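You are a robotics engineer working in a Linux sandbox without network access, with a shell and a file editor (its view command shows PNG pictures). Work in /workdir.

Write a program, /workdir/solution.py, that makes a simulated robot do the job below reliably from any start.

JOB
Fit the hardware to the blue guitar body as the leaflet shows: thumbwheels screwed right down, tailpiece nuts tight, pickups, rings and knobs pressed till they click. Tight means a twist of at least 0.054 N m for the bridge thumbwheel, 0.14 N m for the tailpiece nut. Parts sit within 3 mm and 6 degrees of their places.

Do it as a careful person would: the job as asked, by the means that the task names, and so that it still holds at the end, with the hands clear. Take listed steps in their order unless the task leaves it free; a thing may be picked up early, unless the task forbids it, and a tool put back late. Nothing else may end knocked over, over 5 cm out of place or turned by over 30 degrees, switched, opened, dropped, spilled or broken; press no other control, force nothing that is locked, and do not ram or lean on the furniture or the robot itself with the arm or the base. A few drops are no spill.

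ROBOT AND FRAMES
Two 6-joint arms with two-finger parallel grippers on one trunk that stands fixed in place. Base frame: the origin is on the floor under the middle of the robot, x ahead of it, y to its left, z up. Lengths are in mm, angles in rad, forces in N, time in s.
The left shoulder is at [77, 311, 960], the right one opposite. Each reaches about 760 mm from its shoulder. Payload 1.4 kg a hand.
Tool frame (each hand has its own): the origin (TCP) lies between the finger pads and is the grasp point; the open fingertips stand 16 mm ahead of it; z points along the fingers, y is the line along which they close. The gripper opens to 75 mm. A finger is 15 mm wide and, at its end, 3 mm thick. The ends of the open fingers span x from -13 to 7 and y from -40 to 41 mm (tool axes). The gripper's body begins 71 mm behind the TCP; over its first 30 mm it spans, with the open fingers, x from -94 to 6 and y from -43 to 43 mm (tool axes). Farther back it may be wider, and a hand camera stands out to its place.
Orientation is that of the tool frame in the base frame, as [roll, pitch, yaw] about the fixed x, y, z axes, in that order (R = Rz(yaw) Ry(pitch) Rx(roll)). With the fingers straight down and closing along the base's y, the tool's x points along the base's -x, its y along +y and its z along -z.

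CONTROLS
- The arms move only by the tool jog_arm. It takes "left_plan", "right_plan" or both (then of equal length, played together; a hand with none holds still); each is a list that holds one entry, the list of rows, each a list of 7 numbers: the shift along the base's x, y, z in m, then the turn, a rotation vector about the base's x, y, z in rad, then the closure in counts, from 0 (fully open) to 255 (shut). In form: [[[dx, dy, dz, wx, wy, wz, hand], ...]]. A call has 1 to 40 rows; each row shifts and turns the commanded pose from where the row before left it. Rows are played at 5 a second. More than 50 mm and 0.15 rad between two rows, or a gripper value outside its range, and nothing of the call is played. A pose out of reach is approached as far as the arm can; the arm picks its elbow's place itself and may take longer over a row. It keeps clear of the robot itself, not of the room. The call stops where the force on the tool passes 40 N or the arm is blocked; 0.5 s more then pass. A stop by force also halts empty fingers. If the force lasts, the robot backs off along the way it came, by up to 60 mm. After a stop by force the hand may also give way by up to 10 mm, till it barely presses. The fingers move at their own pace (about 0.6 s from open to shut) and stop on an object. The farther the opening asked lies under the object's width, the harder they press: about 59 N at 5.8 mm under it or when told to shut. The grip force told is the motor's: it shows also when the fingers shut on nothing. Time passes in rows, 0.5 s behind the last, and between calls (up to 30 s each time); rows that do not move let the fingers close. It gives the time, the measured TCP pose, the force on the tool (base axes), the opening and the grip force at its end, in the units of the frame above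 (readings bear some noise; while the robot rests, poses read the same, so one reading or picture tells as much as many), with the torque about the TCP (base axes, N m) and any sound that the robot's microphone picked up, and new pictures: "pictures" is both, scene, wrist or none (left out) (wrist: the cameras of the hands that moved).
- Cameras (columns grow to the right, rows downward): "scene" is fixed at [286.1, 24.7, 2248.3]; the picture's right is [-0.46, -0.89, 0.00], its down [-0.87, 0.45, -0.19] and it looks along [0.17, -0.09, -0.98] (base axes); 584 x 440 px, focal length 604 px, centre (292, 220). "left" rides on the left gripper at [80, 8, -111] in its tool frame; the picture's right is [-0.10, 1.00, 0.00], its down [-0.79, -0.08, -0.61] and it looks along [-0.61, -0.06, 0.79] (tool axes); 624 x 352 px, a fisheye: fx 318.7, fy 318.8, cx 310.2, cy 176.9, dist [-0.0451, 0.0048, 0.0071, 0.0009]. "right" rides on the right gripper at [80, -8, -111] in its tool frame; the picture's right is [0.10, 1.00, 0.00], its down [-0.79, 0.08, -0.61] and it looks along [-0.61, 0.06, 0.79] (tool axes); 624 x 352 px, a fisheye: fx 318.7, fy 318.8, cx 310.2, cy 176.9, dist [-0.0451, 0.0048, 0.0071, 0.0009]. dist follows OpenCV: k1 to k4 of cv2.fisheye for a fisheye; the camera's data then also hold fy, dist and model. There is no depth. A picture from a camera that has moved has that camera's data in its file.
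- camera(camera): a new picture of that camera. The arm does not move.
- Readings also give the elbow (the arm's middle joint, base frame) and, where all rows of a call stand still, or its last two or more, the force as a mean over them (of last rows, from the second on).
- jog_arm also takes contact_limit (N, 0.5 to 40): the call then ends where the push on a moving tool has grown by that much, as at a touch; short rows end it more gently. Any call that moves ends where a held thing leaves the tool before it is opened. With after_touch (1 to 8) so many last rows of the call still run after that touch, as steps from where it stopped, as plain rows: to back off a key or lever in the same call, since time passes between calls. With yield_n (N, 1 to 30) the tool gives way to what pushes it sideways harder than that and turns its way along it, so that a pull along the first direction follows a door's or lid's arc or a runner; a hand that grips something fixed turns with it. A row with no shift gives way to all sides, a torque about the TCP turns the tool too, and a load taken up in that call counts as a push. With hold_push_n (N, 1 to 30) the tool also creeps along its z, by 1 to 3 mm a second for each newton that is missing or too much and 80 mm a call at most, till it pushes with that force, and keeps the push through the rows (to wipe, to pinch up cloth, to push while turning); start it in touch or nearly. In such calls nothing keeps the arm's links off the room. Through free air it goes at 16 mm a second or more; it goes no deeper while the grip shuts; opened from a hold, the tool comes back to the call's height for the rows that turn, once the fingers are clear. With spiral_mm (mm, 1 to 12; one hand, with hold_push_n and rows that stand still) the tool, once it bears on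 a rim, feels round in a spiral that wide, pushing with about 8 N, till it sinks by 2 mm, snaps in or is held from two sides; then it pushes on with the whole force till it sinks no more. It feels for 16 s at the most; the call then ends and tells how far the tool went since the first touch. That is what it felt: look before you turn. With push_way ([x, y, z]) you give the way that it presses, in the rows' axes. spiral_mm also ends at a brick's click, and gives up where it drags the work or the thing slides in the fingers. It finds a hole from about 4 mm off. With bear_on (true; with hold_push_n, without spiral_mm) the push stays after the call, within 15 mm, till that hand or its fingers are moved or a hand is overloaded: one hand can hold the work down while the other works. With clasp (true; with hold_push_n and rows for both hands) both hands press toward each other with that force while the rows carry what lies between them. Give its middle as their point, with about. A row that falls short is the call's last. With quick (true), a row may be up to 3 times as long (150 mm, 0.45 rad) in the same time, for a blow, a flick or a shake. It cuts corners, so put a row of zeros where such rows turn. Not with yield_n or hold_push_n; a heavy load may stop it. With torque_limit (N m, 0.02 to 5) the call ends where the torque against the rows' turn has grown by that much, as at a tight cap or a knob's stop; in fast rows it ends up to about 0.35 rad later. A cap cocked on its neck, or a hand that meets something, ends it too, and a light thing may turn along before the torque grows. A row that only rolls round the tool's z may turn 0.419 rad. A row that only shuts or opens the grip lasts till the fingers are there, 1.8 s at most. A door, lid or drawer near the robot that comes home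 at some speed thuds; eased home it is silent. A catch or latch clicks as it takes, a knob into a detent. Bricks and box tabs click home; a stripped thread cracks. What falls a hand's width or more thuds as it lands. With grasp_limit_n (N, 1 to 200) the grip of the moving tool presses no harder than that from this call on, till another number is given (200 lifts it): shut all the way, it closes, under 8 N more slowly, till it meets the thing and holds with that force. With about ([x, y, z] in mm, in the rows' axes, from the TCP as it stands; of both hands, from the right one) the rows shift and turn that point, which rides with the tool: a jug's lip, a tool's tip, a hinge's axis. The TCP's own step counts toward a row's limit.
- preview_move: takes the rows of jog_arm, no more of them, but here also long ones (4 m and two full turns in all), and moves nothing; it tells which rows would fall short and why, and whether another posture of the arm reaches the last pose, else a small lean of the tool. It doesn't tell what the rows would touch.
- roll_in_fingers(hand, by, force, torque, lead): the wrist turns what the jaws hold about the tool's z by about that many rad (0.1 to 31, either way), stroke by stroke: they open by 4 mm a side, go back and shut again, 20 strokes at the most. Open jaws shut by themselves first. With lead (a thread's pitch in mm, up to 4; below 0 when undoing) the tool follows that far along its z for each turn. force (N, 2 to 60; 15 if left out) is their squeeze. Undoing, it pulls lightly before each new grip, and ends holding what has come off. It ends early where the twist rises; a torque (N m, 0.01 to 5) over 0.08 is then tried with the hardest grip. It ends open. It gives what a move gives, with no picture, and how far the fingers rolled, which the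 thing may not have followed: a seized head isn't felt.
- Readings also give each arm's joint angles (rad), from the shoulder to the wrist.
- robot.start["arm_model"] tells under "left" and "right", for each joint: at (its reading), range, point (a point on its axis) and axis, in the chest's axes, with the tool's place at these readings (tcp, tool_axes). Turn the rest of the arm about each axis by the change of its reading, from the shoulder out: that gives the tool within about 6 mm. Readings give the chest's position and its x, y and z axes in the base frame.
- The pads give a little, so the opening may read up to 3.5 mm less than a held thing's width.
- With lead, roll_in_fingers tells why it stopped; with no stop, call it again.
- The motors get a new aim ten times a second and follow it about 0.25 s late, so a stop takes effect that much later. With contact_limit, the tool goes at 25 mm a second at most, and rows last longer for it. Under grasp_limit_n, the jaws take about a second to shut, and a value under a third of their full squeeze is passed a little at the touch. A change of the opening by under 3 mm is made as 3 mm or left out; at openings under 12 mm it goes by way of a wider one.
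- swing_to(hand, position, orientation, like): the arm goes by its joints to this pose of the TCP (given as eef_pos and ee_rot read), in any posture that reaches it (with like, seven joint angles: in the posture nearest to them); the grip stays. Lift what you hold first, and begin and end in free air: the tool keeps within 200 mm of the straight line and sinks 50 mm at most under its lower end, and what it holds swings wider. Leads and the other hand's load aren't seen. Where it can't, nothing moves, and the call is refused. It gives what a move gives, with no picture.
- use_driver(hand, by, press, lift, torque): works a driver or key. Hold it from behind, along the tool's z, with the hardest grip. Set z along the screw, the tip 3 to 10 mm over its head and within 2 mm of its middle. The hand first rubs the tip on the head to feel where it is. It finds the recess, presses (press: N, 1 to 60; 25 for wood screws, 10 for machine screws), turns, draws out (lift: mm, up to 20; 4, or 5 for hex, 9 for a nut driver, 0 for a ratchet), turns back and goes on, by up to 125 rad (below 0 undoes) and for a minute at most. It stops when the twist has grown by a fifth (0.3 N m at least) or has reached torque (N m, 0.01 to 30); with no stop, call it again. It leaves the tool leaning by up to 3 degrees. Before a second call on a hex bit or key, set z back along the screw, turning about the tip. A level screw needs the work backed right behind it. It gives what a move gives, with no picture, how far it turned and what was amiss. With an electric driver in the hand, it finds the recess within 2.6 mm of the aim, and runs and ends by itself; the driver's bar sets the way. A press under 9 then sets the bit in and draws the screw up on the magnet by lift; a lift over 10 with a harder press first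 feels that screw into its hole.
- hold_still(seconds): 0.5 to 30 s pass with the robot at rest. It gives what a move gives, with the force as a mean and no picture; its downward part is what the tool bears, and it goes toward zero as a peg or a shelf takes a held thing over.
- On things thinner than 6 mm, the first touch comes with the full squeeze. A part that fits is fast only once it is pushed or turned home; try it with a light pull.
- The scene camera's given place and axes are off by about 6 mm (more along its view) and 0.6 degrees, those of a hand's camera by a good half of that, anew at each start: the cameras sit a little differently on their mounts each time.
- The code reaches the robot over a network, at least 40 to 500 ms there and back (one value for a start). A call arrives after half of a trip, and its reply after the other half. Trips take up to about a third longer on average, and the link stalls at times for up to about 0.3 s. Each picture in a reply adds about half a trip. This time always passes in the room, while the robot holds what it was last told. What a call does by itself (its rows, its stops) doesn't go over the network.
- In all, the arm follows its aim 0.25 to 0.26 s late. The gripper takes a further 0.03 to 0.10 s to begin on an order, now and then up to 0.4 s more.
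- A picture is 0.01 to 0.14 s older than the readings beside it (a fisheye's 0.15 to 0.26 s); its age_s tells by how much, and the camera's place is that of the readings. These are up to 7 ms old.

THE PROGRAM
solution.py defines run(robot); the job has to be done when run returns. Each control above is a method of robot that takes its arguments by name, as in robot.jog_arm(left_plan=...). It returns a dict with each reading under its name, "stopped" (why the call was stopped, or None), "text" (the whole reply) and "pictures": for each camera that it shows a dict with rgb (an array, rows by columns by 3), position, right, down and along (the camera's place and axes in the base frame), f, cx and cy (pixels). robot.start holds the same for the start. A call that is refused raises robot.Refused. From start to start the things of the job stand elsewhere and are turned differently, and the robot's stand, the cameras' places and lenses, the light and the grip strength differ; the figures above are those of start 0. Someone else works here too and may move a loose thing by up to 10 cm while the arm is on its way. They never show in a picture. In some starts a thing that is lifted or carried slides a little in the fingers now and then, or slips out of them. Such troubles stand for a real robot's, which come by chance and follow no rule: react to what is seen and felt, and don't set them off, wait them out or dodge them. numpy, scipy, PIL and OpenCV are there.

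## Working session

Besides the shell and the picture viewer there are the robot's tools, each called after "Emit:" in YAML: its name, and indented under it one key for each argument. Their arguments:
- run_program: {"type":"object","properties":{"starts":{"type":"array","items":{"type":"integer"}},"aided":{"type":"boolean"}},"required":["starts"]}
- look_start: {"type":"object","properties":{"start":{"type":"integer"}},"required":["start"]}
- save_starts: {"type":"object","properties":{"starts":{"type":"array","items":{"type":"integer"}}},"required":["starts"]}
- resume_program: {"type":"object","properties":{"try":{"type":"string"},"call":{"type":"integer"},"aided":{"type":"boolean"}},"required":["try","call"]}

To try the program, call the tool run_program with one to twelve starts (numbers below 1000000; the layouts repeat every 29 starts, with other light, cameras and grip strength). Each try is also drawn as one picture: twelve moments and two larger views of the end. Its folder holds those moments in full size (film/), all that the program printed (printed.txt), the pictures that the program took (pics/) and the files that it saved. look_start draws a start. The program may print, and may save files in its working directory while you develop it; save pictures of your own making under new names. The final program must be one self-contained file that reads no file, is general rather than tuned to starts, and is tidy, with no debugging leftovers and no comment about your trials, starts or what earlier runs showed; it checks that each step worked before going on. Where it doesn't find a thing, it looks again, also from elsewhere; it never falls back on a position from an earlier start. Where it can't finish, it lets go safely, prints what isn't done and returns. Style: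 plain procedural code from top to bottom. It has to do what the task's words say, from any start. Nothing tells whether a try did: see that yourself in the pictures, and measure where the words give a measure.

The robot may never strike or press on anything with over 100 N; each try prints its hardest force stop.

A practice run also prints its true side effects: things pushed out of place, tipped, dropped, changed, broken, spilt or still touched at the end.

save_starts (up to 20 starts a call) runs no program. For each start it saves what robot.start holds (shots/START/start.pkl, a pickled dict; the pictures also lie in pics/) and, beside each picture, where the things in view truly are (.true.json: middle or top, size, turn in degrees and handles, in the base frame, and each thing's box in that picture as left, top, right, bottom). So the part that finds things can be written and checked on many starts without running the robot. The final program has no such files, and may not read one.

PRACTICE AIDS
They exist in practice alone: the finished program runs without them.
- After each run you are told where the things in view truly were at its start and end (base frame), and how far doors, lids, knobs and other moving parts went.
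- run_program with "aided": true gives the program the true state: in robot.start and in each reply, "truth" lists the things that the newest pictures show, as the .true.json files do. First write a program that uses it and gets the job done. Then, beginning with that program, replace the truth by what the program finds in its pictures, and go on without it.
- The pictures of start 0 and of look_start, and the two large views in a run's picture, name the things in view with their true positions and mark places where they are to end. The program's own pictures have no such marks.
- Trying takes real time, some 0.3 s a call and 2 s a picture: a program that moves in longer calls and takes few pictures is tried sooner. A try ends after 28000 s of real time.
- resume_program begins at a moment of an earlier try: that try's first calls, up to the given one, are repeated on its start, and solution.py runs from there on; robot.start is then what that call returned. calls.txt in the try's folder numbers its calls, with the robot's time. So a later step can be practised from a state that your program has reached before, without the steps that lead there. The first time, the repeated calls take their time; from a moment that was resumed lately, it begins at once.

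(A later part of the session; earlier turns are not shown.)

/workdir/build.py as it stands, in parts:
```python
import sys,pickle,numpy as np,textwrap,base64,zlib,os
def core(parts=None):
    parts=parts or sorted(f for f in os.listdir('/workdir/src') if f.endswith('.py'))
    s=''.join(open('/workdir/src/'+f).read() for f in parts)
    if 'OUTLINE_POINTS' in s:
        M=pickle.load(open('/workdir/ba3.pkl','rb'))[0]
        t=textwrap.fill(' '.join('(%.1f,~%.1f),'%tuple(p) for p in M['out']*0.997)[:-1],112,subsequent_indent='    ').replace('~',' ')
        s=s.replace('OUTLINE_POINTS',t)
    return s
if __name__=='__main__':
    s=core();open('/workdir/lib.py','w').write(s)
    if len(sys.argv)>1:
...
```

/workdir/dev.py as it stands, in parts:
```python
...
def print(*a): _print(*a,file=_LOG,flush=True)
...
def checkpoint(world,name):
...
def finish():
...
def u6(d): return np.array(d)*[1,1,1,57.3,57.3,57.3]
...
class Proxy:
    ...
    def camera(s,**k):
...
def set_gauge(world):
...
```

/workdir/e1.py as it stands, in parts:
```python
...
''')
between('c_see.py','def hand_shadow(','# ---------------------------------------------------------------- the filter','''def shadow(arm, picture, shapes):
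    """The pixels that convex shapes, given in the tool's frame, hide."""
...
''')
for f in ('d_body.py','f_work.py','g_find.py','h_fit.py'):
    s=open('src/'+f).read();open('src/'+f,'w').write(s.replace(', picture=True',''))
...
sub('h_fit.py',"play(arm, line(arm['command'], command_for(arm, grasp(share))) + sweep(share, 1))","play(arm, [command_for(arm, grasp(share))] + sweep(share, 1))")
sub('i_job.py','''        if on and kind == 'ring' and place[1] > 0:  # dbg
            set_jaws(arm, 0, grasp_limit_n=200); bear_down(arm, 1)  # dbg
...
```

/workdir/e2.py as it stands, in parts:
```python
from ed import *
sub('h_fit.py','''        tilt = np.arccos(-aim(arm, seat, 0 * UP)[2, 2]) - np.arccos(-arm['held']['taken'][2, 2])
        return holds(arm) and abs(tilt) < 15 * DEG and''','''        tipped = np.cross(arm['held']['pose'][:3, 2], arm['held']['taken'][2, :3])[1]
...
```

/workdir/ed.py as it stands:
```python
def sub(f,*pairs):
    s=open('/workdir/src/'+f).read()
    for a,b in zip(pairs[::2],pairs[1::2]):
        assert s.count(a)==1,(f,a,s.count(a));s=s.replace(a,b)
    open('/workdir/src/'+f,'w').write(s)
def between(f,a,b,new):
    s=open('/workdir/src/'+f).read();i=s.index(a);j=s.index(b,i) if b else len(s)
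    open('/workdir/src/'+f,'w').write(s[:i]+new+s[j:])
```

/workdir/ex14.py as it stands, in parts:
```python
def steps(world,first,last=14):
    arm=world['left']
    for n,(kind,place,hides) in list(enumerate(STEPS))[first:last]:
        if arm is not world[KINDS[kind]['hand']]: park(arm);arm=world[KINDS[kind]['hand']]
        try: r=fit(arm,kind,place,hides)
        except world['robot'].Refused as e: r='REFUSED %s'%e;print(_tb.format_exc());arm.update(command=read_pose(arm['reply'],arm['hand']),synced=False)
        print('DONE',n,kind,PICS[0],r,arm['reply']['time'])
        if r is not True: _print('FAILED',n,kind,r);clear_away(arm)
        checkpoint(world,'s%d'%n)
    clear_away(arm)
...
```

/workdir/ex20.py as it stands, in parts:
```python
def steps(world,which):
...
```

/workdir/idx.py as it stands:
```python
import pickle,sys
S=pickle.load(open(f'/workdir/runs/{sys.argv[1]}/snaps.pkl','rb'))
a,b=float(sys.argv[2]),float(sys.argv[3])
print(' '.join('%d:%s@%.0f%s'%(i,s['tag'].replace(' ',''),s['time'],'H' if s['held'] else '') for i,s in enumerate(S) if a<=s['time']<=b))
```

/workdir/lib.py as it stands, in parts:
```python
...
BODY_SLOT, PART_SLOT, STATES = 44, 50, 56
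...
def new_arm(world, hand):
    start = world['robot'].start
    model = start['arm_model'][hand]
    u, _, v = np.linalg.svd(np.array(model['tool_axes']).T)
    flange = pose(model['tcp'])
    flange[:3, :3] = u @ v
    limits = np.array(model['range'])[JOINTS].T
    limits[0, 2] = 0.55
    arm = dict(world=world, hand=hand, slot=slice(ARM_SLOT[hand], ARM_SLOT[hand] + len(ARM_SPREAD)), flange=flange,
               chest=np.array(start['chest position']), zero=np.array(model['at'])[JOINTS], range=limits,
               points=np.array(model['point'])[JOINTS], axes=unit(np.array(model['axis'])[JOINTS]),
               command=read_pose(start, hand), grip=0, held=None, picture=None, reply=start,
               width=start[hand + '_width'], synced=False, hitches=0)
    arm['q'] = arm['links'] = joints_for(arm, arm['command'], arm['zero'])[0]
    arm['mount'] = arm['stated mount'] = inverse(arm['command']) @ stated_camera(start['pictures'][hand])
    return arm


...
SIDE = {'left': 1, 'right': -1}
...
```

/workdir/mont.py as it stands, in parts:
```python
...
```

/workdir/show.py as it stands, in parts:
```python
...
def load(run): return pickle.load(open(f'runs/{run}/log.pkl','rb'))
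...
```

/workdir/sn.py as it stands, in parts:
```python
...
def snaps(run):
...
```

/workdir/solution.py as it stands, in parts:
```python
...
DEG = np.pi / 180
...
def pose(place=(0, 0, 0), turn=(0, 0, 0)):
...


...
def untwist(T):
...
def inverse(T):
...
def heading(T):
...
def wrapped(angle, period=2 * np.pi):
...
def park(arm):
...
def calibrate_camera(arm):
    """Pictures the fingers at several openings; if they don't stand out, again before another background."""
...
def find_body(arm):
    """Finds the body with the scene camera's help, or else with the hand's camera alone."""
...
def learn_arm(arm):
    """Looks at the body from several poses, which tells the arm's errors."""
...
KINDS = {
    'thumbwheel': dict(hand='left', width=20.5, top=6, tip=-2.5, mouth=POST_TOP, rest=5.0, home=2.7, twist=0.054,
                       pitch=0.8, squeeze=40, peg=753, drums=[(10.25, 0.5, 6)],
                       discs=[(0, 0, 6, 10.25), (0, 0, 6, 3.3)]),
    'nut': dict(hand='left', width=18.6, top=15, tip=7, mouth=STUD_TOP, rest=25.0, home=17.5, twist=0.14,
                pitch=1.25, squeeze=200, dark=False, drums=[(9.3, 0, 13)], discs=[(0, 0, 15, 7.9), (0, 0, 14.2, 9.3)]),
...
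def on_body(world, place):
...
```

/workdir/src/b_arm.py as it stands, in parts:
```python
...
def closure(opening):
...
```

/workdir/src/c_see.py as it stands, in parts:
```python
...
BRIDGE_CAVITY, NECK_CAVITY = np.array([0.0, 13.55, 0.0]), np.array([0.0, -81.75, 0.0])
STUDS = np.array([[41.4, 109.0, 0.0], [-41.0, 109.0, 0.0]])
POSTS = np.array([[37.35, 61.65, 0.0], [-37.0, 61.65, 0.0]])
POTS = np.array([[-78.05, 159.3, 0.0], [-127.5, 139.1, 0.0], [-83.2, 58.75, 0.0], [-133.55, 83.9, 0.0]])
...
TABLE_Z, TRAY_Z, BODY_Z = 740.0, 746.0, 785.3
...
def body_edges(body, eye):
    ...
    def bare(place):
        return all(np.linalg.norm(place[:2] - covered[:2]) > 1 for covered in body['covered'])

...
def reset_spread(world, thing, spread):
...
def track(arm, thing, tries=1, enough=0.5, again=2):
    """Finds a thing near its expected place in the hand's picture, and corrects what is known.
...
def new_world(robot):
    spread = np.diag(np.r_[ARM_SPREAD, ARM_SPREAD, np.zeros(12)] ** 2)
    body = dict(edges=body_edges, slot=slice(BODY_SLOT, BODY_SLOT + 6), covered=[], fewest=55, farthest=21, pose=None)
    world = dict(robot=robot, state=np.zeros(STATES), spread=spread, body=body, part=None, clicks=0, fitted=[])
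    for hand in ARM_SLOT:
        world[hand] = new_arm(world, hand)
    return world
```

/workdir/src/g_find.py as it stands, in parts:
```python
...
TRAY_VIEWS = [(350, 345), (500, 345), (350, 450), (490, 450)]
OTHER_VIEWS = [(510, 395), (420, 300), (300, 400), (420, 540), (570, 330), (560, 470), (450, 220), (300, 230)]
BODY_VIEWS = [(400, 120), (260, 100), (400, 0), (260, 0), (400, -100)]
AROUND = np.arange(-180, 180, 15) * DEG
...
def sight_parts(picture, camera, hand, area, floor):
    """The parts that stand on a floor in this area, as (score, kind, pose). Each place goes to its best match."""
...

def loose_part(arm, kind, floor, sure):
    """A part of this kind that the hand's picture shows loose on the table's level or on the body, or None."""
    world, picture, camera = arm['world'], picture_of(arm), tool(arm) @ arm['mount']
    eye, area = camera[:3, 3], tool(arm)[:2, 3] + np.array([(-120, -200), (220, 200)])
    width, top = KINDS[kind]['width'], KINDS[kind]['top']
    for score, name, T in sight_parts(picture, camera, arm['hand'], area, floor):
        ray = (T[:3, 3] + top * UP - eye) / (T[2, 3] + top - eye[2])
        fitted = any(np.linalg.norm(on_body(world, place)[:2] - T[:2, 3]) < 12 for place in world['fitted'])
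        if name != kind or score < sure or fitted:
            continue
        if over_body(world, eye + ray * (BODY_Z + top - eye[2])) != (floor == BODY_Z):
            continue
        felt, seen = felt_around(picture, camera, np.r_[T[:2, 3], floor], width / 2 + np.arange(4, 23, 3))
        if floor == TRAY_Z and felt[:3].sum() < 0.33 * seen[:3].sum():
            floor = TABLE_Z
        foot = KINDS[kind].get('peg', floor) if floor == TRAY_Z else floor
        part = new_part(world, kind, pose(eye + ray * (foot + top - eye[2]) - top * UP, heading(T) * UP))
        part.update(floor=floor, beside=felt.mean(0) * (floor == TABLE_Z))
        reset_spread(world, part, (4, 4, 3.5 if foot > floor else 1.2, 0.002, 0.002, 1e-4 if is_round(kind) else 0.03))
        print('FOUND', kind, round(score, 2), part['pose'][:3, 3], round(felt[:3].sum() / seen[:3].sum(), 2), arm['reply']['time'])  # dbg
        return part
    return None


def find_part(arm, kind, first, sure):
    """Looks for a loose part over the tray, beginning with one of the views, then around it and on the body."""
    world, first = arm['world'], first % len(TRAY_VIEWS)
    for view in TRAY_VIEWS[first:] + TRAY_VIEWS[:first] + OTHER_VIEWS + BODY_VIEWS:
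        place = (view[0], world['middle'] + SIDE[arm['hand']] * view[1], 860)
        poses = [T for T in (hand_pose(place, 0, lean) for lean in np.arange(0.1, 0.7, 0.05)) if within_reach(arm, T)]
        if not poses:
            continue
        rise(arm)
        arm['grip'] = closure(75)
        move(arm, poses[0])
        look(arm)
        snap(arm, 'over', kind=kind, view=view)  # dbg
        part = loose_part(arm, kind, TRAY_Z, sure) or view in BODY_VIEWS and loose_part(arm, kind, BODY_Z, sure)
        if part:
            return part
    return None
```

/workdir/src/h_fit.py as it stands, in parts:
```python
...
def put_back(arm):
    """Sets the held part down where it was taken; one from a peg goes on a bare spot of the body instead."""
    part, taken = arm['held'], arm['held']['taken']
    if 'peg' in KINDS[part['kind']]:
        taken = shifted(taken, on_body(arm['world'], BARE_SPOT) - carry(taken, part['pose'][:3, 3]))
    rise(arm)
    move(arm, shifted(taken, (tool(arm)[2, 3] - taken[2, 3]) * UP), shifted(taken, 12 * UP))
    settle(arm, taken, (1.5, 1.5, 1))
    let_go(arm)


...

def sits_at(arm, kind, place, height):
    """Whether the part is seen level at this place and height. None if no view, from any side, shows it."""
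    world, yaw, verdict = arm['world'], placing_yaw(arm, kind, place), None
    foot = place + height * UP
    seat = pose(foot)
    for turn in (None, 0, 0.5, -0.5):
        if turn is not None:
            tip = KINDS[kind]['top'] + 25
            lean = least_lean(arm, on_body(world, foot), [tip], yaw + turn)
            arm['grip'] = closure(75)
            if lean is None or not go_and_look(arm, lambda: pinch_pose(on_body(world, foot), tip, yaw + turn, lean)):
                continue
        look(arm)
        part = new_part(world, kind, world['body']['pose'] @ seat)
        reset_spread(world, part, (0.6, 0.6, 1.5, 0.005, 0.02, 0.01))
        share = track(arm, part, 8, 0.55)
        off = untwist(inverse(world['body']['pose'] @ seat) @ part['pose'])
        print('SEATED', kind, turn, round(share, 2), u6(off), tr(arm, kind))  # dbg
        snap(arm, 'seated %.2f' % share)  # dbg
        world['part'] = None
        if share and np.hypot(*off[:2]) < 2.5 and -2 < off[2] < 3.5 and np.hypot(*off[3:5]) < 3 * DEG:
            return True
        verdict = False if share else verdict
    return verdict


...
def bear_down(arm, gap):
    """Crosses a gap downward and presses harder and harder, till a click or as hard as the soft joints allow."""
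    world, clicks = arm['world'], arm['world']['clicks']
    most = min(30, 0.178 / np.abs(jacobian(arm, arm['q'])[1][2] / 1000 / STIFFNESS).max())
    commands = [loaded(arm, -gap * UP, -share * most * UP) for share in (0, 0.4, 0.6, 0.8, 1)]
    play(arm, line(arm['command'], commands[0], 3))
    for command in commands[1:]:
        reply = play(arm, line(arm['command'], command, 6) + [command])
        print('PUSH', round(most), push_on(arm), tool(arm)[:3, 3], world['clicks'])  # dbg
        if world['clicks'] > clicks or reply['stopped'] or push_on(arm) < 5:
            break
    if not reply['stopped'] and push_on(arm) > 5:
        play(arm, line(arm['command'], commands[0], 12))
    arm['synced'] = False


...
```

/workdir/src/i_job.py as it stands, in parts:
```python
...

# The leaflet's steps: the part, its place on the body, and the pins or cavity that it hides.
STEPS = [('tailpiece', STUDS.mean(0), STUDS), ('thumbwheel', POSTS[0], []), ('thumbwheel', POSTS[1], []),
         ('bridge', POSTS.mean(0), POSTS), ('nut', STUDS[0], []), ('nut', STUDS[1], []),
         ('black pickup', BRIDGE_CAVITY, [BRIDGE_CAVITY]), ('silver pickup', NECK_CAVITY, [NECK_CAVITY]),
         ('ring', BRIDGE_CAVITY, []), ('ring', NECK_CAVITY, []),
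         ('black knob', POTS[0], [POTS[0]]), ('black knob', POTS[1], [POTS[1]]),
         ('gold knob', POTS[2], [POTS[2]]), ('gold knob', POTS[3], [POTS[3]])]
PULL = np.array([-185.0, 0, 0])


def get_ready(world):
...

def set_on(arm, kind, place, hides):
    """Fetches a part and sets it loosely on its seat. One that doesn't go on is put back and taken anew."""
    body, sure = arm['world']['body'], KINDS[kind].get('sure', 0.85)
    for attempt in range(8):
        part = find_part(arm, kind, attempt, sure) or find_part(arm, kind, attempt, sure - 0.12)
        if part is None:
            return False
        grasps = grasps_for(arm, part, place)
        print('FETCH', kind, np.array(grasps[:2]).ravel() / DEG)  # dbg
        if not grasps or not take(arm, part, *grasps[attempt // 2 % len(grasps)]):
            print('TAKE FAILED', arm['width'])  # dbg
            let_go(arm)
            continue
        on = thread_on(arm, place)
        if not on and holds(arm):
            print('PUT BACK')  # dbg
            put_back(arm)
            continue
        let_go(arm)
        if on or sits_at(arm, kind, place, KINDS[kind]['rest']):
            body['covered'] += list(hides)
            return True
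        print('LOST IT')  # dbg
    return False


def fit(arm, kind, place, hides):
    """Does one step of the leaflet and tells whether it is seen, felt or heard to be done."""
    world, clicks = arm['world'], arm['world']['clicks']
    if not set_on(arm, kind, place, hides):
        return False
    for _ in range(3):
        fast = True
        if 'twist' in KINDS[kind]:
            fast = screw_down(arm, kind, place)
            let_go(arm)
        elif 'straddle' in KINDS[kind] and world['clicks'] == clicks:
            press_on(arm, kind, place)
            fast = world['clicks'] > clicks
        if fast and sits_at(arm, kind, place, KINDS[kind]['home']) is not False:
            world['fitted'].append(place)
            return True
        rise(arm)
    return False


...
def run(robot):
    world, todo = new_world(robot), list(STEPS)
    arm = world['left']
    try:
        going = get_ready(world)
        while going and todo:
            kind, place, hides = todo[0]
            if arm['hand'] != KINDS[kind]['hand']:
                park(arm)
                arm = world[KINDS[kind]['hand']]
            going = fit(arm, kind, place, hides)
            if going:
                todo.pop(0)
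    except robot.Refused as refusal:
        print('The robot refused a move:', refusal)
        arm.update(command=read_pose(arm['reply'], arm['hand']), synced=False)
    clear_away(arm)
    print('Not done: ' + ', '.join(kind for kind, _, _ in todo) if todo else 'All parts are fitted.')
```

```bash
cd /workdir && cat > t_edit2.py <<'EOF'
from ed import *
sub('c_see.py',"        return all(np.linalg.norm(place[:2] - covered[:2]) > 1 for covered in body['covered'])",
    "        return tuple(place) not in body['covered']",
    "covered=[], fewest=55, farthest=21, pose=None)","covered=set(), fewest=55, farthest=21, pose=None)",
    "clicks=0, fitted=[])","clicks=0, fitted=set())")
sub('g_find.py',"BODY_VIEWS = [(400, 120), (260, 100), (400, 0), (260, 0), (400, -100)]",
    "BODY_VIEWS = [(430, -60), (400, -100), (400, 0), (400, 120), (260, 100), (260, 0)]",
    '''def loose_part(arm, kind, floor, sure):
    """A part of this kind that the hand's picture shows loose on the table's level or on the body, or None."""''',
    '''def loose_part(arm, kind, floors, sure):
    """A part of this kind that the hand's picture shows loose on one of these levels, or None."""''',
    "    for score, name, T in sight_parts(picture, camera, arm['hand'], area, floor):\n",
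    "    sightings = [(*match, floor) for floor in floors for match in sight_parts(picture, camera, arm['hand'], area, floor)]\n"
    "    for score, name, T, floor in sorted(sightings, key=lambda sighting: -sighting[0]):\n",
    "on_body(world, place)[:2] - T[:2, 3]) < 12 for place in world['fitted'])","on_body(world, place)[:2] - T[:2, 3]) < 12 for _, place in world['fitted'])",
    "!= (floor == BODY_Z):","!= (floor >= BODY_Z):",
    '''def find_part(arm, kind, first, sure):
    """Looks for a loose part over the tray, beginning with one of the views, then around it and on the body."""
    world, first = arm['world'], first % len(TRAY_VIEWS)
    for view in TRAY_VIEWS[first:] + TRAY_VIEWS[:first] + OTHER_VIEWS + BODY_VIEWS:
''','''def find_part(arm, kind, views, sure):
    """Looks for a loose part from these views in turn. The bridge may also lie on top of the thumbwheels."""
    world = arm['world']
    body_floors = [BODY_Z, BODY_Z + KINDS[kind]['home']] if kind == 'bridge' else [BODY_Z]
    for view in views:
''',
    "        part = loose_part(arm, kind, TRAY_Z, sure) or view in BODY_VIEWS and loose_part(arm, kind, BODY_Z, sure)\n",
    "        part = loose_part(arm, kind, [TRAY_Z] + body_floors * (view in BODY_VIEWS), sure)\n")
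sub('h_fit.py','''one from a peg goes on a bare spot of the body instead."""''','''one from pins goes on a bare spot of the body instead."""''',
    "    if 'peg' in KINDS[part['kind']]:\n","    if 'peg' in KINDS[part['kind']] or part['floor'] > BODY_Z:\n",
    '''def sits_at(arm, kind, place, height):
    """Whether the part is seen level at this place and height. None if no view, from any side, shows it."""
''','''def sits_at(arm, kind, place, height, later=False):
    """Whether the part is seen level at this place and height. None if no view, from any side, shows it.

    A part that was just set on may be cocked; one that is checked later may have slid along its length.
    """
''',
    "    for turn in (None, 0, 0.5, -0.5):\n",
    "    spread, room = ((6, 0.6, 1, 0.005, 0.005, 0.01), 4) if later else ((0.6, 0.6, 1.5, 0.005, 0.02, 0.01), 2.5)\n"
    "    for turn in (0, 0.5, -0.5) if later else (None, 0, 0.5, -0.5):\n",
    "        reset_spread(world, part, (0.6, 0.6, 1.5, 0.005, 0.02, 0.01))\n        share = track(arm, part, 8, 0.55)\n",
    "        reset_spread(world, part, spread)\n        share = track(arm, part, 16 if later else 8, 0.55)\n",
    "np.hypot(*off[:2]) < 2.5 and -2","np.hypot(*off[:2]) < room and -2")
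between('i_job.py',"# The leaflet's steps","PULL =",'''# The leaflet's steps: the part, its place on the body, and the pins or cavity that it hides.
# The two parts that lie loosely on their pins come up again, to be checked and put back if they have strayed.
TAILPIECE, BRIDGE = ('tailpiece', STUDS.mean(0), STUDS), ('bridge', POSTS.mean(0), POSTS)
STEPS = [TAILPIECE, ('thumbwheel', POSTS[0], []), ('thumbwheel', POSTS[1], []), TAILPIECE,
         BRIDGE, ('nut', STUDS[0], []), ('nut', STUDS[1], []), BRIDGE,
         ('black pickup', BRIDGE_CAVITY, [BRIDGE_CAVITY]), ('silver pickup', NECK_CAVITY, [NECK_CAVITY]),
         ('ring', BRIDGE_CAVITY, []), ('ring', NECK_CAVITY, []),
         ('black knob', POTS[0], [POTS[0]]), ('black knob', POTS[1], [POTS[1]]),
         ('gold knob', POTS[2], [POTS[2]]), ('gold knob', POTS[3], [POTS[3]]), BRIDGE]
''')
sub('i_job.py','''def set_on(arm, kind, place, hides):
    """Fetches a part and sets it loosely on its seat. One that doesn't go on is put back and taken anew."""
    body, sure = arm['world']['body'], KINDS[kind].get('sure', 0.85)
    for attempt in range(8):
        part = find_part(arm, kind, attempt, sure) or find_part(arm, kind, attempt, sure - 0.12)
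        if part is None:
            return False
''','''def set_on(arm, kind, place, strayed):
    """Fetches a part and sets it loosely on its seat. One that doesn't go on is put back and taken anew."""
    world, sure = arm['world'], KINDS[kind].get('sure', 0.85)
    for attempt in range(8):
        first = attempt % len(TRAY_VIEWS)
        views = TRAY_VIEWS[first:] + TRAY_VIEWS[:first] + OTHER_VIEWS
        views = BODY_VIEWS + views if strayed else views + BODY_VIEWS
        part = find_part(arm, kind, views, sure) or find_part(arm, kind, views, sure - 0.12)
        if part is None:
            return False
        off = inverse(world['body']['pose'] @ pose(place)) @ part['pose']
        print('OFF', u6(untwist(off)))  # dbg
        if strayed and np.hypot(*off[:2, 3]) < 3 and abs(wrapped(heading(off), np.pi)) < 3 * DEG:
            return True
''',"            body['covered'] += list(hides)\n","",
'''    world, clicks = arm['world'], arm['world']['clicks']
    if not set_on(arm, kind, place, hides):
        return False
''','''    world, clicks, step = arm['world'], arm['world']['clicks'], (kind, tuple(place))
    again = step in world['fitted']
    if again and sits_at(arm, kind, place, KINDS[kind]['home'], later=True):
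        return True
    world['fitted'].discard(step)
    world['body']['covered'] -= set(map(tuple, hides))
    if not set_on(arm, kind, place, again):
        return False
    world['body']['covered'] |= set(map(tuple, hides))
''',"world['fitted'].append(place)","world['fitted'].add(step)",
'''    print('Not done: ' + ', '.join(kind for kind, _, _ in todo) if todo else 'All parts are fitted.')''',
'''    undone = dict.fromkeys((kind, tuple(place)) for kind, place, _ in todo)
    names = [step[0] if step not in world['fitted'] else 'second look at the ' + step[0] for step in undone]
    print('Not done: ' + ', '.join(names) if names else 'All parts are fitted.')''')
EOF
python3 t_edit2.py && sed -i 's/def steps(world,first,last=14)/def steps(world,first,last=17)/' dev.py && cat > ex21.py <<'EOF'
CAP[0]=4000
def run(robot):
    try:
        for t in robot.start.get('truth',[]): TRUTH.setdefault(t['name'],[]).append(t)
        world=new_world(Proxy(robot));left,right,body=world['left'],world['right'],world['body']
        for kind,place,hides in STEPS[:7]:
            world['fitted'].add((kind,tuple(place)));body['covered']|=set(map(tuple,hides))
        left['grip']=closure(50)
        park(left);park(right)
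        for arm in (left,right):
            print('CALOK',calibrate_camera(arm))
            if body['pose'] is None: print('found',find_body(arm))
            print('learn',learn_arm(arm));park(arm)
        world['middle']=body['pose'][1,3];set_gauge(world);checkpoint(world,'near')
        steps(world,7,8)
        steps(world,16,17)
    except Exception: _tb.print_exc();print(_tb.format_exc())
    finally: finish()
EOF
python3 build.py final && python3 unused.py && awk 'length>120 {print NR": "$0}' solution.py; python3 build.py ex21.py; python3 -c "import solution"; rm -f log.txt; grep -n "def new_arm" -A18 src/b_arm.py | grep -n "pictures"
```

```text
top unused {'run'}
undefined {'cv2', 'refusal', 'Rotation', 'np', 'CubicSpline'}
612:     body = dict(edges=body_edges, slot=slice(BODY_SLOT, BODY_SLOT + 6), covered=set(), fewest=55, farthest=21, pose=None)
967:     sightings = [(*match, floor) for floor in floors for match in sight_parts(picture, camera, arm['hand'], area, floor)]
15:114-    arm['mount'] = arm['stated mount'] = inverse(arm['command']) @ stated_camera(start['pictures'][hand])
```

Emit:
save_starts:
  starts: [58]

```text
shots/58: start.pkl, pics/000_scene.true.json, pics/000_right.true.json, pics/000_left.true.json
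```

```bash
cd /workdir && python3 - <<'EOF'
import pickle,numpy as np,json
from ed import *
s=pickle.load(open('shots/58/start.pkl','rb'))
am=json.loads(json.dumps(s['arm_model'],default=lambda a:np.asarray(a).tolist()))
t=open('ex21.py').read()
t="ARM_MODEL=%r\nCHEST=%r\n"%(am,list(s['chest position']))+t.replace("        world=new_world(Proxy(robot));","""        P=Proxy(robot);st=dict(robot.hold_still(seconds=1));st['pictures']={h:robot.camera(camera=h)['pictures'][h] for h in SIDE}
        st.update(arm_model=ARM_MODEL,truth=[]);st['chest position']=CHEST;P.start=st
        world=new_world(P);""")
open('ex21.py','w').write(t)
sub('c_see.py',"    body = dict(edges=body_edges, slot=slice(BODY_SLOT, BODY_SLOT + 6), covered=set(), fewest=55, farthest=21, pose=None)",
"    body = dict(edges=body_edges, slot=slice(BODY_SLOT, PART_SLOT), covered=set(), fewest=55, farthest=21, pose=None)")
sub('g_find.py',"    sightings = [(*match, floor) for floor in floors for match in sight_parts(picture, camera, arm['hand'], area, floor)]",
"    sightings = [(*match, floor) for floor in floors\n                 for match in sight_parts(picture, camera, arm['hand'], area, floor)]")
EOF
python3 build.py ex21.py; python3 -c "import solution"; rm -f log.txt; tail -22 ex21.py | cut -c1-160
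```

```text
ARM_MODEL={'left': {'at': [-0.60022, 0.09966, 0.0, 1.75091, 1.28875, 1.58301, -0.59586], 'range': [[-2.58309, 3.01942], [-1.53589, 2.05949], [0.0, 0.0], [0.0349
CHEST=[0.2, 0.1, 959.9]
CAP[0]=4000
def run(robot):
    try:
        for t in robot.start.get('truth',[]): TRUTH.setdefault(t['name'],[]).append(t)
        P=Proxy(robot);st=dict(robot.hold_still(seconds=1));st['pictures']={h:robot.camera(camera=h)['pictures'][h] for h in SIDE}
        st.update(arm_model=ARM_MODEL,truth=[]);st['chest position']=CHEST;P.start=st
        world=new_world(P);left,right,body=world['left'],world['right'],world['body']
        for kind,place,hides in STEPS[:7]:
            world['fitted'].add((kind,tuple(place)));body['covered']|=set(map(tuple,hides))
        left['grip']=closure(50)
        park(left);park(right)
        for arm in (left,right):
            print('CALOK',calibrate_camera(arm))
            if body['pose'] is None: print('found',find_body(arm))
            print('learn',learn_arm(arm));park(arm)
        world['middle']=body['pose'][1,3];set_gauge(world);checkpoint(world,'near')
        steps(world,7,8)
        steps(world,16,17)
    except Exception: _tb.print_exc();print(_tb.format_exc())
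    finally: finish()
```

Emit:
resume_program:
  try: "033_start58"
  call: 867
  aided: true

```text
start 58: the program ran to its end; ended at 1457 s after 73 calls; force stops 0; side effects: none; picture: runs/039_start58/film.png
truly, at the start (base frame, mm): saddle bridge middle [436.0, -425.0, 753.0], turned -91.0 degrees; stop tailpiece middle [437.0, -345.0, 753.0], turned -91.0 degrees; silver neck pickup middle [652.0, -429.0, 760.0], turned -91.0 degrees; pickup ring middle [547.0, -427.0, 750.0], turned -91.0 degrees; black bridge pickup middle [653.0, -349.0, 760.0], turned -91.0 degrees; pickup ring middle [548.0, -347.0, 750.0], turned -91.0 degrees; bridge thumbwheel middle [633.0, 326.0, 756.0], turned -90.0 degrees; tailpiece nut middle [586.0, 344.0, 753.0], turned 125.0 degrees; gold volume knob middle [434.0, 404.0, 748.0], turned 175.0 degrees; black tone knob middle [383.0, 349.0, 754.0], turned 126.0 degrees; bridge thumbwheel middle [633.0, 250.0, 756.0], turned -90.0 degrees; tailpiece nut middle [589.0, 249.0, 753.0], turned -126.0 degrees; gold volume knob middle [465.0, 242.0, 754.0], turned 107.0 degrees; black tone knob middle [425.0, 229.0, 754.0], turned -90.0 degrees; hand microphone middle [234.0, 419.0, 774.0], turned 94.0 degrees; cassette winder crank middle [240.0, 634.0, 792.0], turned to -0.0 degrees (shut 0.0, open 360.0)
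truly, at the end (base frame, mm): saddle bridge middle [455.0, 11.0, 800.0], turned -41.0 degrees; stop tailpiece middle [440.0, 45.0, 796.0], turned -61.0 degrees; silver neck pickup middle [652.0, -429.0, 760.0], turned -91.0 degrees; pickup ring middle [547.0, -427.0, 750.0], turned -91.0 degrees; black bridge pickup middle [653.0, -349.0, 760.0], turned -91.0 degrees; pickup ring middle [548.0, -347.0, 750.0], turned -91.0 degrees; bridge thumbwheel middle [495.0, 24.0, 791.0], turned -123.0 degrees; tailpiece nut middle [404.0, 27.0, 810.0], turned 77.0 degrees; gold volume knob middle [434.0, 404.0, 748.0], turned 175.0 degrees; black tone knob middle [382.0, 349.0, 754.0], turned 126.0 degrees; bridge thumbwheel middle [431.0, -12.0, 791.0], turned -113.0 degrees; tailpiece nut middle [476.0, 67.0, 810.0], turned -163.0 degrees; gold volume knob middle [464.0, 242.0, 754.0], turned 107.0 degrees; black tone knob middle [424.0, 229.0, 754.0], turned -90.0 degrees; hand microphone middle [234.0, 419.0, 774.0], turned 94.0 degrees; pickup tray middle [539.0, -387.0, 746.0], turned -91.0 degrees
truly, parts that move: cassette winder crank turns from 0 (shut) to 360 (open) degrees: -0 at the start, -0 to -0 on the way, -0 at the end
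Traceback (most recent call last):
  File "solution.py", line 1498, in run
    steps(world,7,8)
    ^^^^^
NameError: name 'steps' is not defined
```

```bash
cd /workdir && sed -i 's/def steps(world,first,last=14)/def steps(world,first,last=17)/' ex14.py && python3 - <<'EOF'
s=open('ex14.py').read();st=s[s.index('def steps'):s.index('def run')]
t=open('ex21.py').read()
open('ex21.py','w').write(t.replace('CAP[0]=4000\n','CAP[0]=4000\n'+st))
EOF
python3 build.py ex21.py; python3 -c "import solution"; rm -f log.txt; grep -v "^   \." runs/039_start58/log.txt | cut -c1-200 | head
```

```text
CAL 0.7016129032258065 [-4.55 -0.79  0.77 -0.2  -0.09 -0.49]
CALOK True
found True
learn True
CAL 0.7782258064516129 [-0.62  1.29 -6.98  0.27 -0.27  0.15]
CALOK True
learn True
CHECKPOINT near 1456.5
Traceback (most recent call last):
  File "solution.py", line 1498, in run
```

Emit:
resume_program:
  try: "033_start58"
  call: 867
  aided: true

```text
start 58: the program ran to its end; ended at 1568 s after 154 calls; force stops 0; side effects: none; picture: runs/040_start58/film.png
truly, at the start (base frame, mm): saddle bridge middle [436.0, -425.0, 753.0], turned -91.0 degrees; stop tailpiece middle [437.0, -345.0, 753.0], turned -91.0 degrees; silver neck pickup middle [652.0, -429.0, 760.0], turned -91.0 degrees; pickup ring middle [547.0, -427.0, 750.0], turned -91.0 degrees; black bridge pickup middle [653.0, -349.0, 760.0], turned -91.0 degrees; pickup ring middle [548.0, -347.0, 750.0], turned -91.0 degrees; bridge thumbwheel middle [633.0, 326.0, 756.0], turned -90.0 degrees; tailpiece nut middle [586.0, 344.0, 753.0], turned 125.0 degrees; gold volume knob middle [434.0, 404.0, 748.0], turned 175.0 degrees; black tone knob middle [383.0, 349.0, 754.0], turned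 126.0 degrees; bridge thumbwheel middle [633.0, 250.0, 756.0], turned -90.0 degrees; tailpiece nut middle [589.0, 249.0, 753.0], turned -126.0 degrees; gold volume knob middle [465.0, 242.0, 754.0], turned 107.0 degrees; black tone knob middle [425.0, 229.0, 754.0], turned -90.0 degrees; hand microphone middle [234.0, 419.0, 774.0], turned 94.0 degrees; cassette winder crank middle [240.0, 634.0, 792.0], turned to -0.0 degrees (shut 0.0, open 360.0)
truly, at the end (base frame, mm): saddle bridge middle [463.0, 4.0, 801.0], turned -61.0 degrees; stop tailpiece middle [440.0, 45.0, 796.0], turned -61.0 degrees; silver neck pickup middle [652.0, -429.0, 760.0], turned -91.0 degrees; pickup ring middle [547.0, -427.0, 750.0], turned -91.0 degrees; black bridge pickup middle [653.0, -349.0, 760.0], turned -91.0 degrees; pickup ring middle [548.0, -347.0, 750.0], turned -91.0 degrees; bridge thumbwheel middle [495.0, 23.0, 791.0], turned -123.0 degrees; tailpiece nut middle [404.0, 26.0, 810.0], turned 77.0 degrees; gold volume knob middle [434.0, 404.0, 748.0], turned 175.0 degrees; black tone knob middle [382.0, 349.0, 754.0], turned 126.0 degrees; bridge thumbwheel middle [431.0, -13.0, 791.0], turned -113.0 degrees; tailpiece nut middle [476.0, 66.0, 810.0], turned -163.0 degrees; gold volume knob middle [464.0, 242.0, 754.0], turned 107.0 degrees; black tone knob middle [424.0, 229.0, 754.0], turned -90.0 degrees; hand microphone middle [234.0, 419.0, 774.0], turned 94.0 degrees; pickup tray middle [539.0, -387.0, 746.0], turned -91.0 degrees
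truly, parts that move: cassette winder crank turns from 0 (shut) to 360 (open) degrees: -0 at the start, -0 to -0 on the way, -0 at the end
```

```bash
cd /workdir && grep -v "^   \." runs/040_start58/log.txt | cut -c1-220 | tail -32; python3 idx.py 040_start58 0 9999
```

```text
FOUND bridge 1.03 [467.24   7.78 785.3 ] 0.74 1475.8
OFF [ 1.48  5.73  0.14  0.   -0.   22.37]
FETCH bridge [50.85 12.   -0.  ]
   Z [466.43   9.32 785.39] 785.3 [([455.0, 11.0, 800.0], -41.0, 4, [789.0, 810.0])]
   Z [466.54   9.45 785.71] 785.3 [([455.0, 11.0, 800.0], -41.0, 4, [789.0, 810.0])]
      settle [-1.13 -1.07 -1.44]
      settle [-1.2  -1.11 -0.34]
grip 13.0 [ 0.35  0.79 18.64]
      settle [-1.22  1.    0.79]
      settle [-2.19  0.8   3.59]
      settle [-1.77  0.66  1.15]
      settle [ 1.24  1.48 -1.94]
      settle [ 0.38  1.35 -0.32]
      settle [-1.93  0.84  2.28]
before [-2.06  0.85 23.9   0.02  0.44  0.12]
touch [-1.65  0.04 20.43 -0.12  0.31 -0.07]
peck [ 1.71 -0.17 19.84  0.05 -0.73 -0.02] [   0.99    0.22   16.27    0.08 -169.15   -0.07] [([461.0, 3.0, 816.0], -61.0, 2, [807.0, 824.0])]
      settle [-2.76 -0.64  1.32]
      settle [-3.58 -0.72  4.2 ]
      settle [-2.54 -0.57  2.11]
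      settle [ 0.67  0.   -1.8 ]
before [ 1.86  0.03 28.    0.08 -0.11  0.01]
touch [ 2.43 -0.63  8.17 -0.17  0.18 -0.07]
peck [ 2.74 -0.68  8.86 -0.17  0.75 -0.08] [   1.68    0.22   14.99    0.11 -168.07   -0.06] [([463.0, 4.0, 804.0], -61.0, 3, [794.0, 813.0])]
ON 1
down [ 2.74 -0.68  8.86 -0.17  0.75 -0.08]
SEATED bridge None 0.81 [-0.85 -0.88  1.58 -0.01  0.11 -0.16] [([463.0, 4.0, 801.0], -61.0, 0, [794.0, 808.0])]
DONE 7 bridge 32 True 1541.8
CHECKPOINT s7 1541.8
SEATED bridge 0 0.82 [-0.9  -0.84  1.43  0.02 -0.11 -0.11] [([463.0, 4.0, 801.0], -61.0, 0, [794.0, 808.0])]
DONE 16 bridge 33 True 1559.7
CHECKPOINT s16 1559.7
0:seated0.00@1463 1:seated0.00@1467 2:seated0.00@1472 3:over@1476 4:part0.77@1492 5:part0.73@1496 6:part0.57@1499 7:part0.64@1502H 8:part0.66@1509H 9:part0.68@1512H 10:part0.69@1526H 11:part0.71@1529H 12:part0.61@1536H 13:seated0.81@1542 14:seated0.82@1560
```

```bash
cd /workdir && cat > t_floor.py <<'EOF'
from sn import *
L=[s for s in pickle.load(open('stray_snaps.pkl','rb')) if s['part']['kind']=='bridge'][:8]
S=snaps('040_start58')
for s in S[:6]+S[13:]+L:
    pic=dict(s['pic'],rgb=s['pic']['rgb'].astype(np.float32));area=s['tool'][:2,3]+np.array([(-120,-200),(220,200)]);out=[]
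    for fl in (0,4.5,8.7):
        m=[m for m in sight_parts(pic,s['cam'],'right',area,BODY_Z+fl) if m[1]=='bridge']
        out.append(' '.join('%.2f %s'%(sc,((inverse(s['body']@pose(POSTS.mean(0)))@T)[:3,3]).round(0)) for sc,_,T in m[:2]))
    print(s['tag'],' | '.join(out))
EOF
python3 t_floor.py; python3 vf.py 1.2 2 040_start58:0,3,5,6
```

```text
seated 0.00 1.05 [1. 9. 1.] | 1.02 [-0.  9.  2.] 0.47 [  9. -70.   5.] | 0.76 [-24.   1.   8.] 0.44 [  89. -153.    9.]
seated 0.00 0.93 [ 0. 12.  1.] 0.66 [  5. -37.  -0.] | 0.93 [-2. 11.  4.] 0.58 [  7. -74.   5.] | 0.90 [-6.  8.  8.] 0.69 [-5. 23.  8.]
seated 0.00 1.01 [-1.  7.  3.] 0.55 [ 14. 161.  -0.] | 1.02 [-1.  7.  4.] | 1.00 [-6.  8.  9.] 0.49 [ 12. 151.   9.]
over 1.03 [0. 6. 2.] 0.59 [ 14. 162.  -0.] | 1.05 [-1.  7.  4.] 0.51 [  1. -12.   5.] | 0.98 [-3.  8.  7.] 0.60 [ 10. 158.   9.]
part 0.77 1.13 [ 1. 11.  0.] 0.59 [ 13. -74.  -0.] | 1.05 [-2. 10.  3.] 0.59 [-9. 45.  5.] | 1.06 [-6.  8.  8.] 0.52 [-0. -7.  8.]
part 0.73 0.98 [ 1. 11.  1.] 0.70 [  9. 191.  -0.] | 0.90 [-1. 10.  3.] 0.61 [  -5. -107.    5.] | 0.87 [-6.  8.  8.] 0.70 [   2. -105.    9.]
seated 0.81 0.84 [ 3. -1.  3.] 0.53 [-6. 32.  2.] | 0.95 [ 2. -1.  8.] 0.55 [-8. 31.  6.] | 1.10 [-1. -1. 10.] 0.57 [-14.  30.   9.]
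seated 0.82 0.91 [ 6. -1.  3.] | 0.95 [ 1. -1.  8.] | 1.08 [-1. -1. 10.]
seated 0.76 0.69 [22. 54. -0.] 0.69 [ 6. -1. -0.] | 0.77 [-15.  -0.   6.] 0.76 [  7. 186.   5.] | 1.02 [-0. -1. 10.]
seated 0.78 0.78 [15. -0.  1.] 0.56 [-19.  16.   1.] | 0.84 [ 2. -0.  6.] 0.62 [-17.  32.   6.] | 1.02 [-0. -0. 10.] 0.56 [-23.  30.  10.]
seated 0.81 0.82 [ 6. -1.  4.] 0.52 [  12. -215.    2.] | 0.94 [ 1. -1. 10.] 0.50 [   8. -210.    6.] | 1.09 [-1. -1. 11.] 0.46 [   6. -203.    9.]
seated 0.84 0.80 [ 8. -1.  1.] 0.63 [-6. 32.  1.] | 0.99 [ 1. -1.  8.] 0.69 [  59. -198.    6.] | 1.15 [-1. -1. 11.] 0.62 [-11.  30.   9.]
seated 0.79 0.84 [ 6. -0.  2.] 0.50 [  12. -214.    1.] | 0.88 [ 3. -1.  5.] | 0.93 [-0. -1.  9.]
seated 0.85 0.84 [ 5. -0.  3.] 0.58 [-11.  32.   1.] | 1.07 [-0. -0.  9.] 0.53 [-13.  31.   5.] | 1.13 [-1. -0. 10.]
seated 0.76 0.76 [ 2. -0.  3.] | 0.87 [ 6. -0.  5.] 0.50 [-1. 31.  6.] | 1.02 [-0. -1. 10.] 0.73 [ -6. 184.   9.]
seated 0.80 0.76 [-2. -0.  3.] 0.68 [20. 54. -1.] | 1.03 [-0. -1. 10.] 0.60 [-1. 31.  5.] | 1.08 [-1. -1. 11.] 0.68 [-19. -14.   8.]
```

View /workdir/v/a.png

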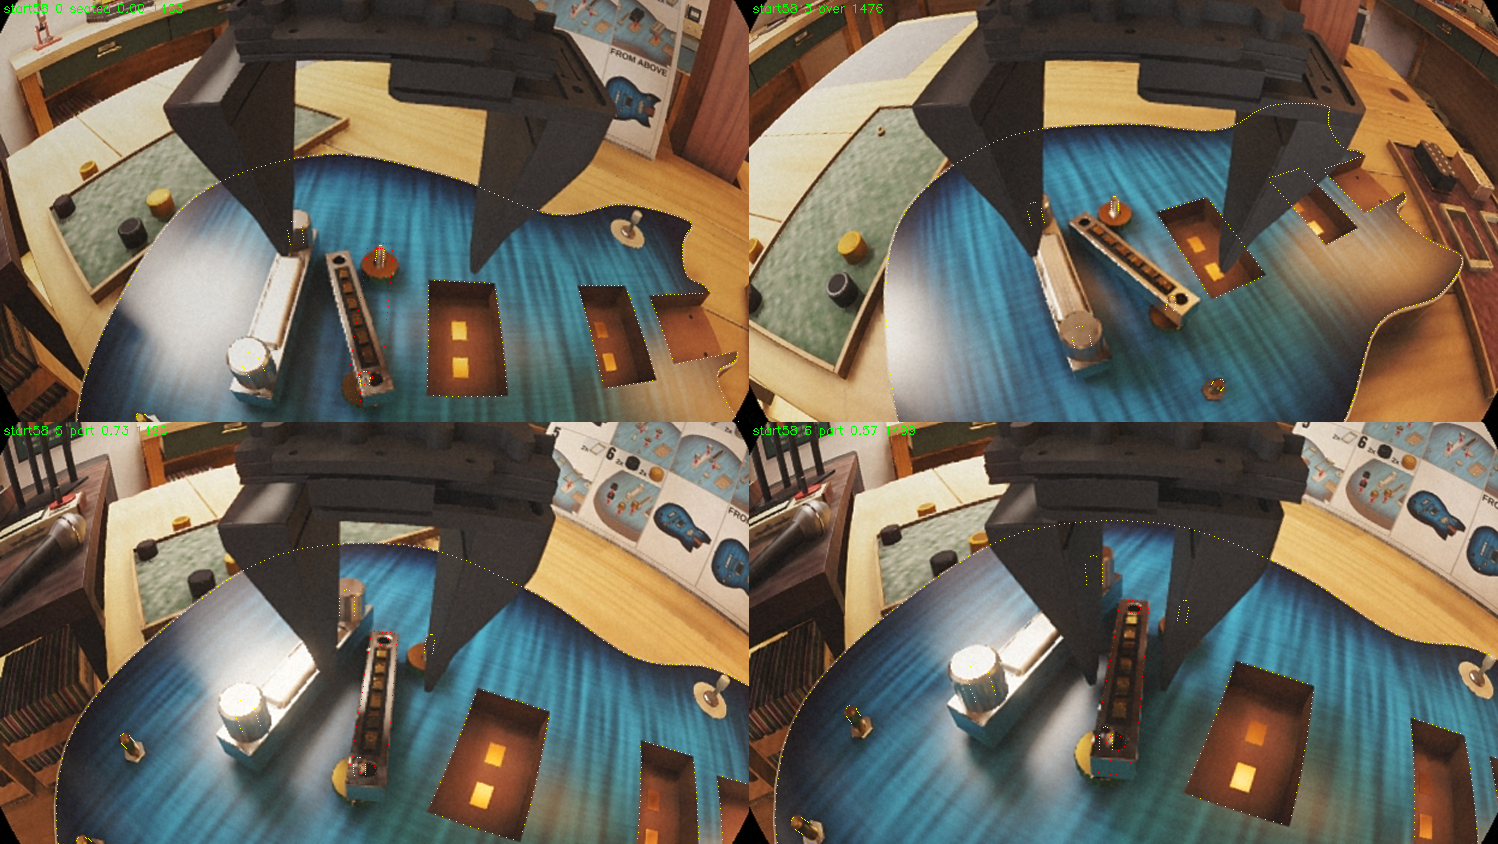

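```bash
cd /workdir && python3 build.py final && python3 unused.py && awk 'length>120 {print NR": "$0}' solution.py; grep -n "print\|snap(\|dbg" solution.py; python3 -c "import solution" && cp solution.py final_v2.py && sed -n '/^# -* the job/,$p' solution.py
```

```text
top unused {'run'}
undefined {'refusal', 'Rotation', 'np', 'cv2', 'CubicSpline'}
1372:        print('The robot refused a move:', refusal)
1377:    print('Not done: ' + ', '.join(names) if names else 'All parts are fitted.')
# ---------------------------------------------------------------- the job

# The leaflet's steps: the part, its place on the body, and the pins or cavity that it hides.
# The two parts that lie loosely on their pins come up again, to be checked and put back if they have strayed.
TAILPIECE, BRIDGE = ('tailpiece', STUDS.mean(0), STUDS), ('bridge', POSTS.mean(0), POSTS)
STEPS = [TAILPIECE, ('thumbwheel', POSTS[0], []), ('thumbwheel', POSTS[1], []), TAILPIECE,
         BRIDGE, ('nut', STUDS[0], []), ('nut', STUDS[1], []), BRIDGE,
         ('black pickup', BRIDGE_CAVITY, [BRIDGE_CAVITY]), ('silver pickup', NECK_CAVITY, [NECK_CAVITY]),
         ('ring', BRIDGE_CAVITY, []), ('ring', NECK_CAVITY, []),
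         ('black knob', POTS[0], [POTS[0]]), ('black knob', POTS[1], [POTS[1]]),
         ('gold knob', POTS[2], [POTS[2]]), ('gold knob', POTS[3], [POTS[3]]), BRIDGE]
PULL = np.array([-185.0, 0, 0])


def get_ready(world):
    """Finds the body, learns both arms' errors, and draws the body to where upright fingers reach it."""
    left, right, body = world['left'], world['right'], world['body']
    park(right)
    park(left)
    for arm in (left, right):
        if not calibrate_camera(arm) or body['pose'] is None and not find_body(arm):
            return False
        if not (learn_arm(arm) or find_body(arm) and learn_arm(arm)):
            return False
        park(arm)
    world['middle'], goal = body['pose'][1, 3], body['pose'][:3, 3] + PULL
    for _ in range(6):
        way = (goal - body['pose'][:3, 3]) * (1, 1, 0)
        if way[0] > -25:
            return True
        pull_body(left, way / np.ceil(np.linalg.norm(way) / 85))
    return False


def set_on(arm, kind, place, strayed):
    """Fetches a part and sets it loosely on its seat. One that doesn't go on is put back and taken anew."""
    world, sure = arm['world'], KINDS[kind].get('sure', 0.85)
    for attempt in range(8):
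        first = attempt % len(TRAY_VIEWS)
        views = TRAY_VIEWS[first:] + TRAY_VIEWS[:first] + OTHER_VIEWS
        views = BODY_VIEWS + views if strayed else views + BODY_VIEWS
        part = find_part(arm, kind, views, sure) or find_part(arm, kind, views, sure - 0.12)
        if part is None:
            return False
        off = inverse(world['body']['pose'] @ pose(place)) @ part['pose']
        if strayed and np.hypot(*off[:2, 3]) < 3 and abs(wrapped(heading(off), np.pi)) < 3 * DEG:
            return True
        grasps = grasps_for(arm, part, place)
        if not grasps or not take(arm, part, *grasps[attempt // 2 % len(grasps)]):
            let_go(arm)
            continue
        on = thread_on(arm, place)
        if not on and holds(arm):
            put_back(arm)
            continue
        let_go(arm)
        if on or sits_at(arm, kind, place, KINDS[kind]['rest']):
            return True
    return False


def fit(arm, kind, place, hides):
    """Does one step of the leaflet and tells whether it is seen, felt or heard to be done."""
    world, clicks, step = arm['world'], arm['world']['clicks'], (kind, tuple(place))
    again = step in world['fitted']
    if again and sits_at(arm, kind, place, KINDS[kind]['home'], later=True):
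        return True
    world['fitted'].discard(step)
    world['body']['covered'] -= set(map(tuple, hides))
    if not set_on(arm, kind, place, again):
        return False
    world['body']['covered'] |= set(map(tuple, hides))
    for _ in range(3):
        fast = True
        if 'twist' in KINDS[kind]:
            fast = screw_down(arm, kind, place)
            let_go(arm)
        elif 'straddle' in KINDS[kind] and world['clicks'] == clicks:
            press_on(arm, kind, place)
            fast = world['clicks'] > clicks
        if fast and sits_at(arm, kind, place, KINDS[kind]['home']) is not False:
            world['fitted'].add(step)
            return True
        rise(arm)
    return False


def clear_away(arm):
    if holds(arm):
        put_back(arm)
    elif tool(arm)[2, 3] < 855:
        let_go(arm)
    park(arm)


def run(robot):
    world, todo = new_world(robot), list(STEPS)
    arm = world['left']
    try:
        going = get_ready(world)
        while going and todo:
            kind, place, hides = todo[0]
            if arm['hand'] != KINDS[kind]['hand']:
                park(arm)
                arm = world[KINDS[kind]['hand']]
            going = fit(arm, kind, place, hides)
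            if going:
                todo.pop(0)
    except robot.Refused as refusal:
        print('The robot refused a move:', refusal)
        arm.update(command=read_pose(arm['reply'], arm['hand']), synced=False)
    clear_away(arm)
    undone = dict.fromkeys((kind, tuple(place)) for kind, place, _ in todo)
    names = [step[0] if step not in world['fitted'] else 'second look at the ' + step[0] for step in undone]
    print('Not done: ' + ', '.join(names) if names else 'All parts are fitted.')
```

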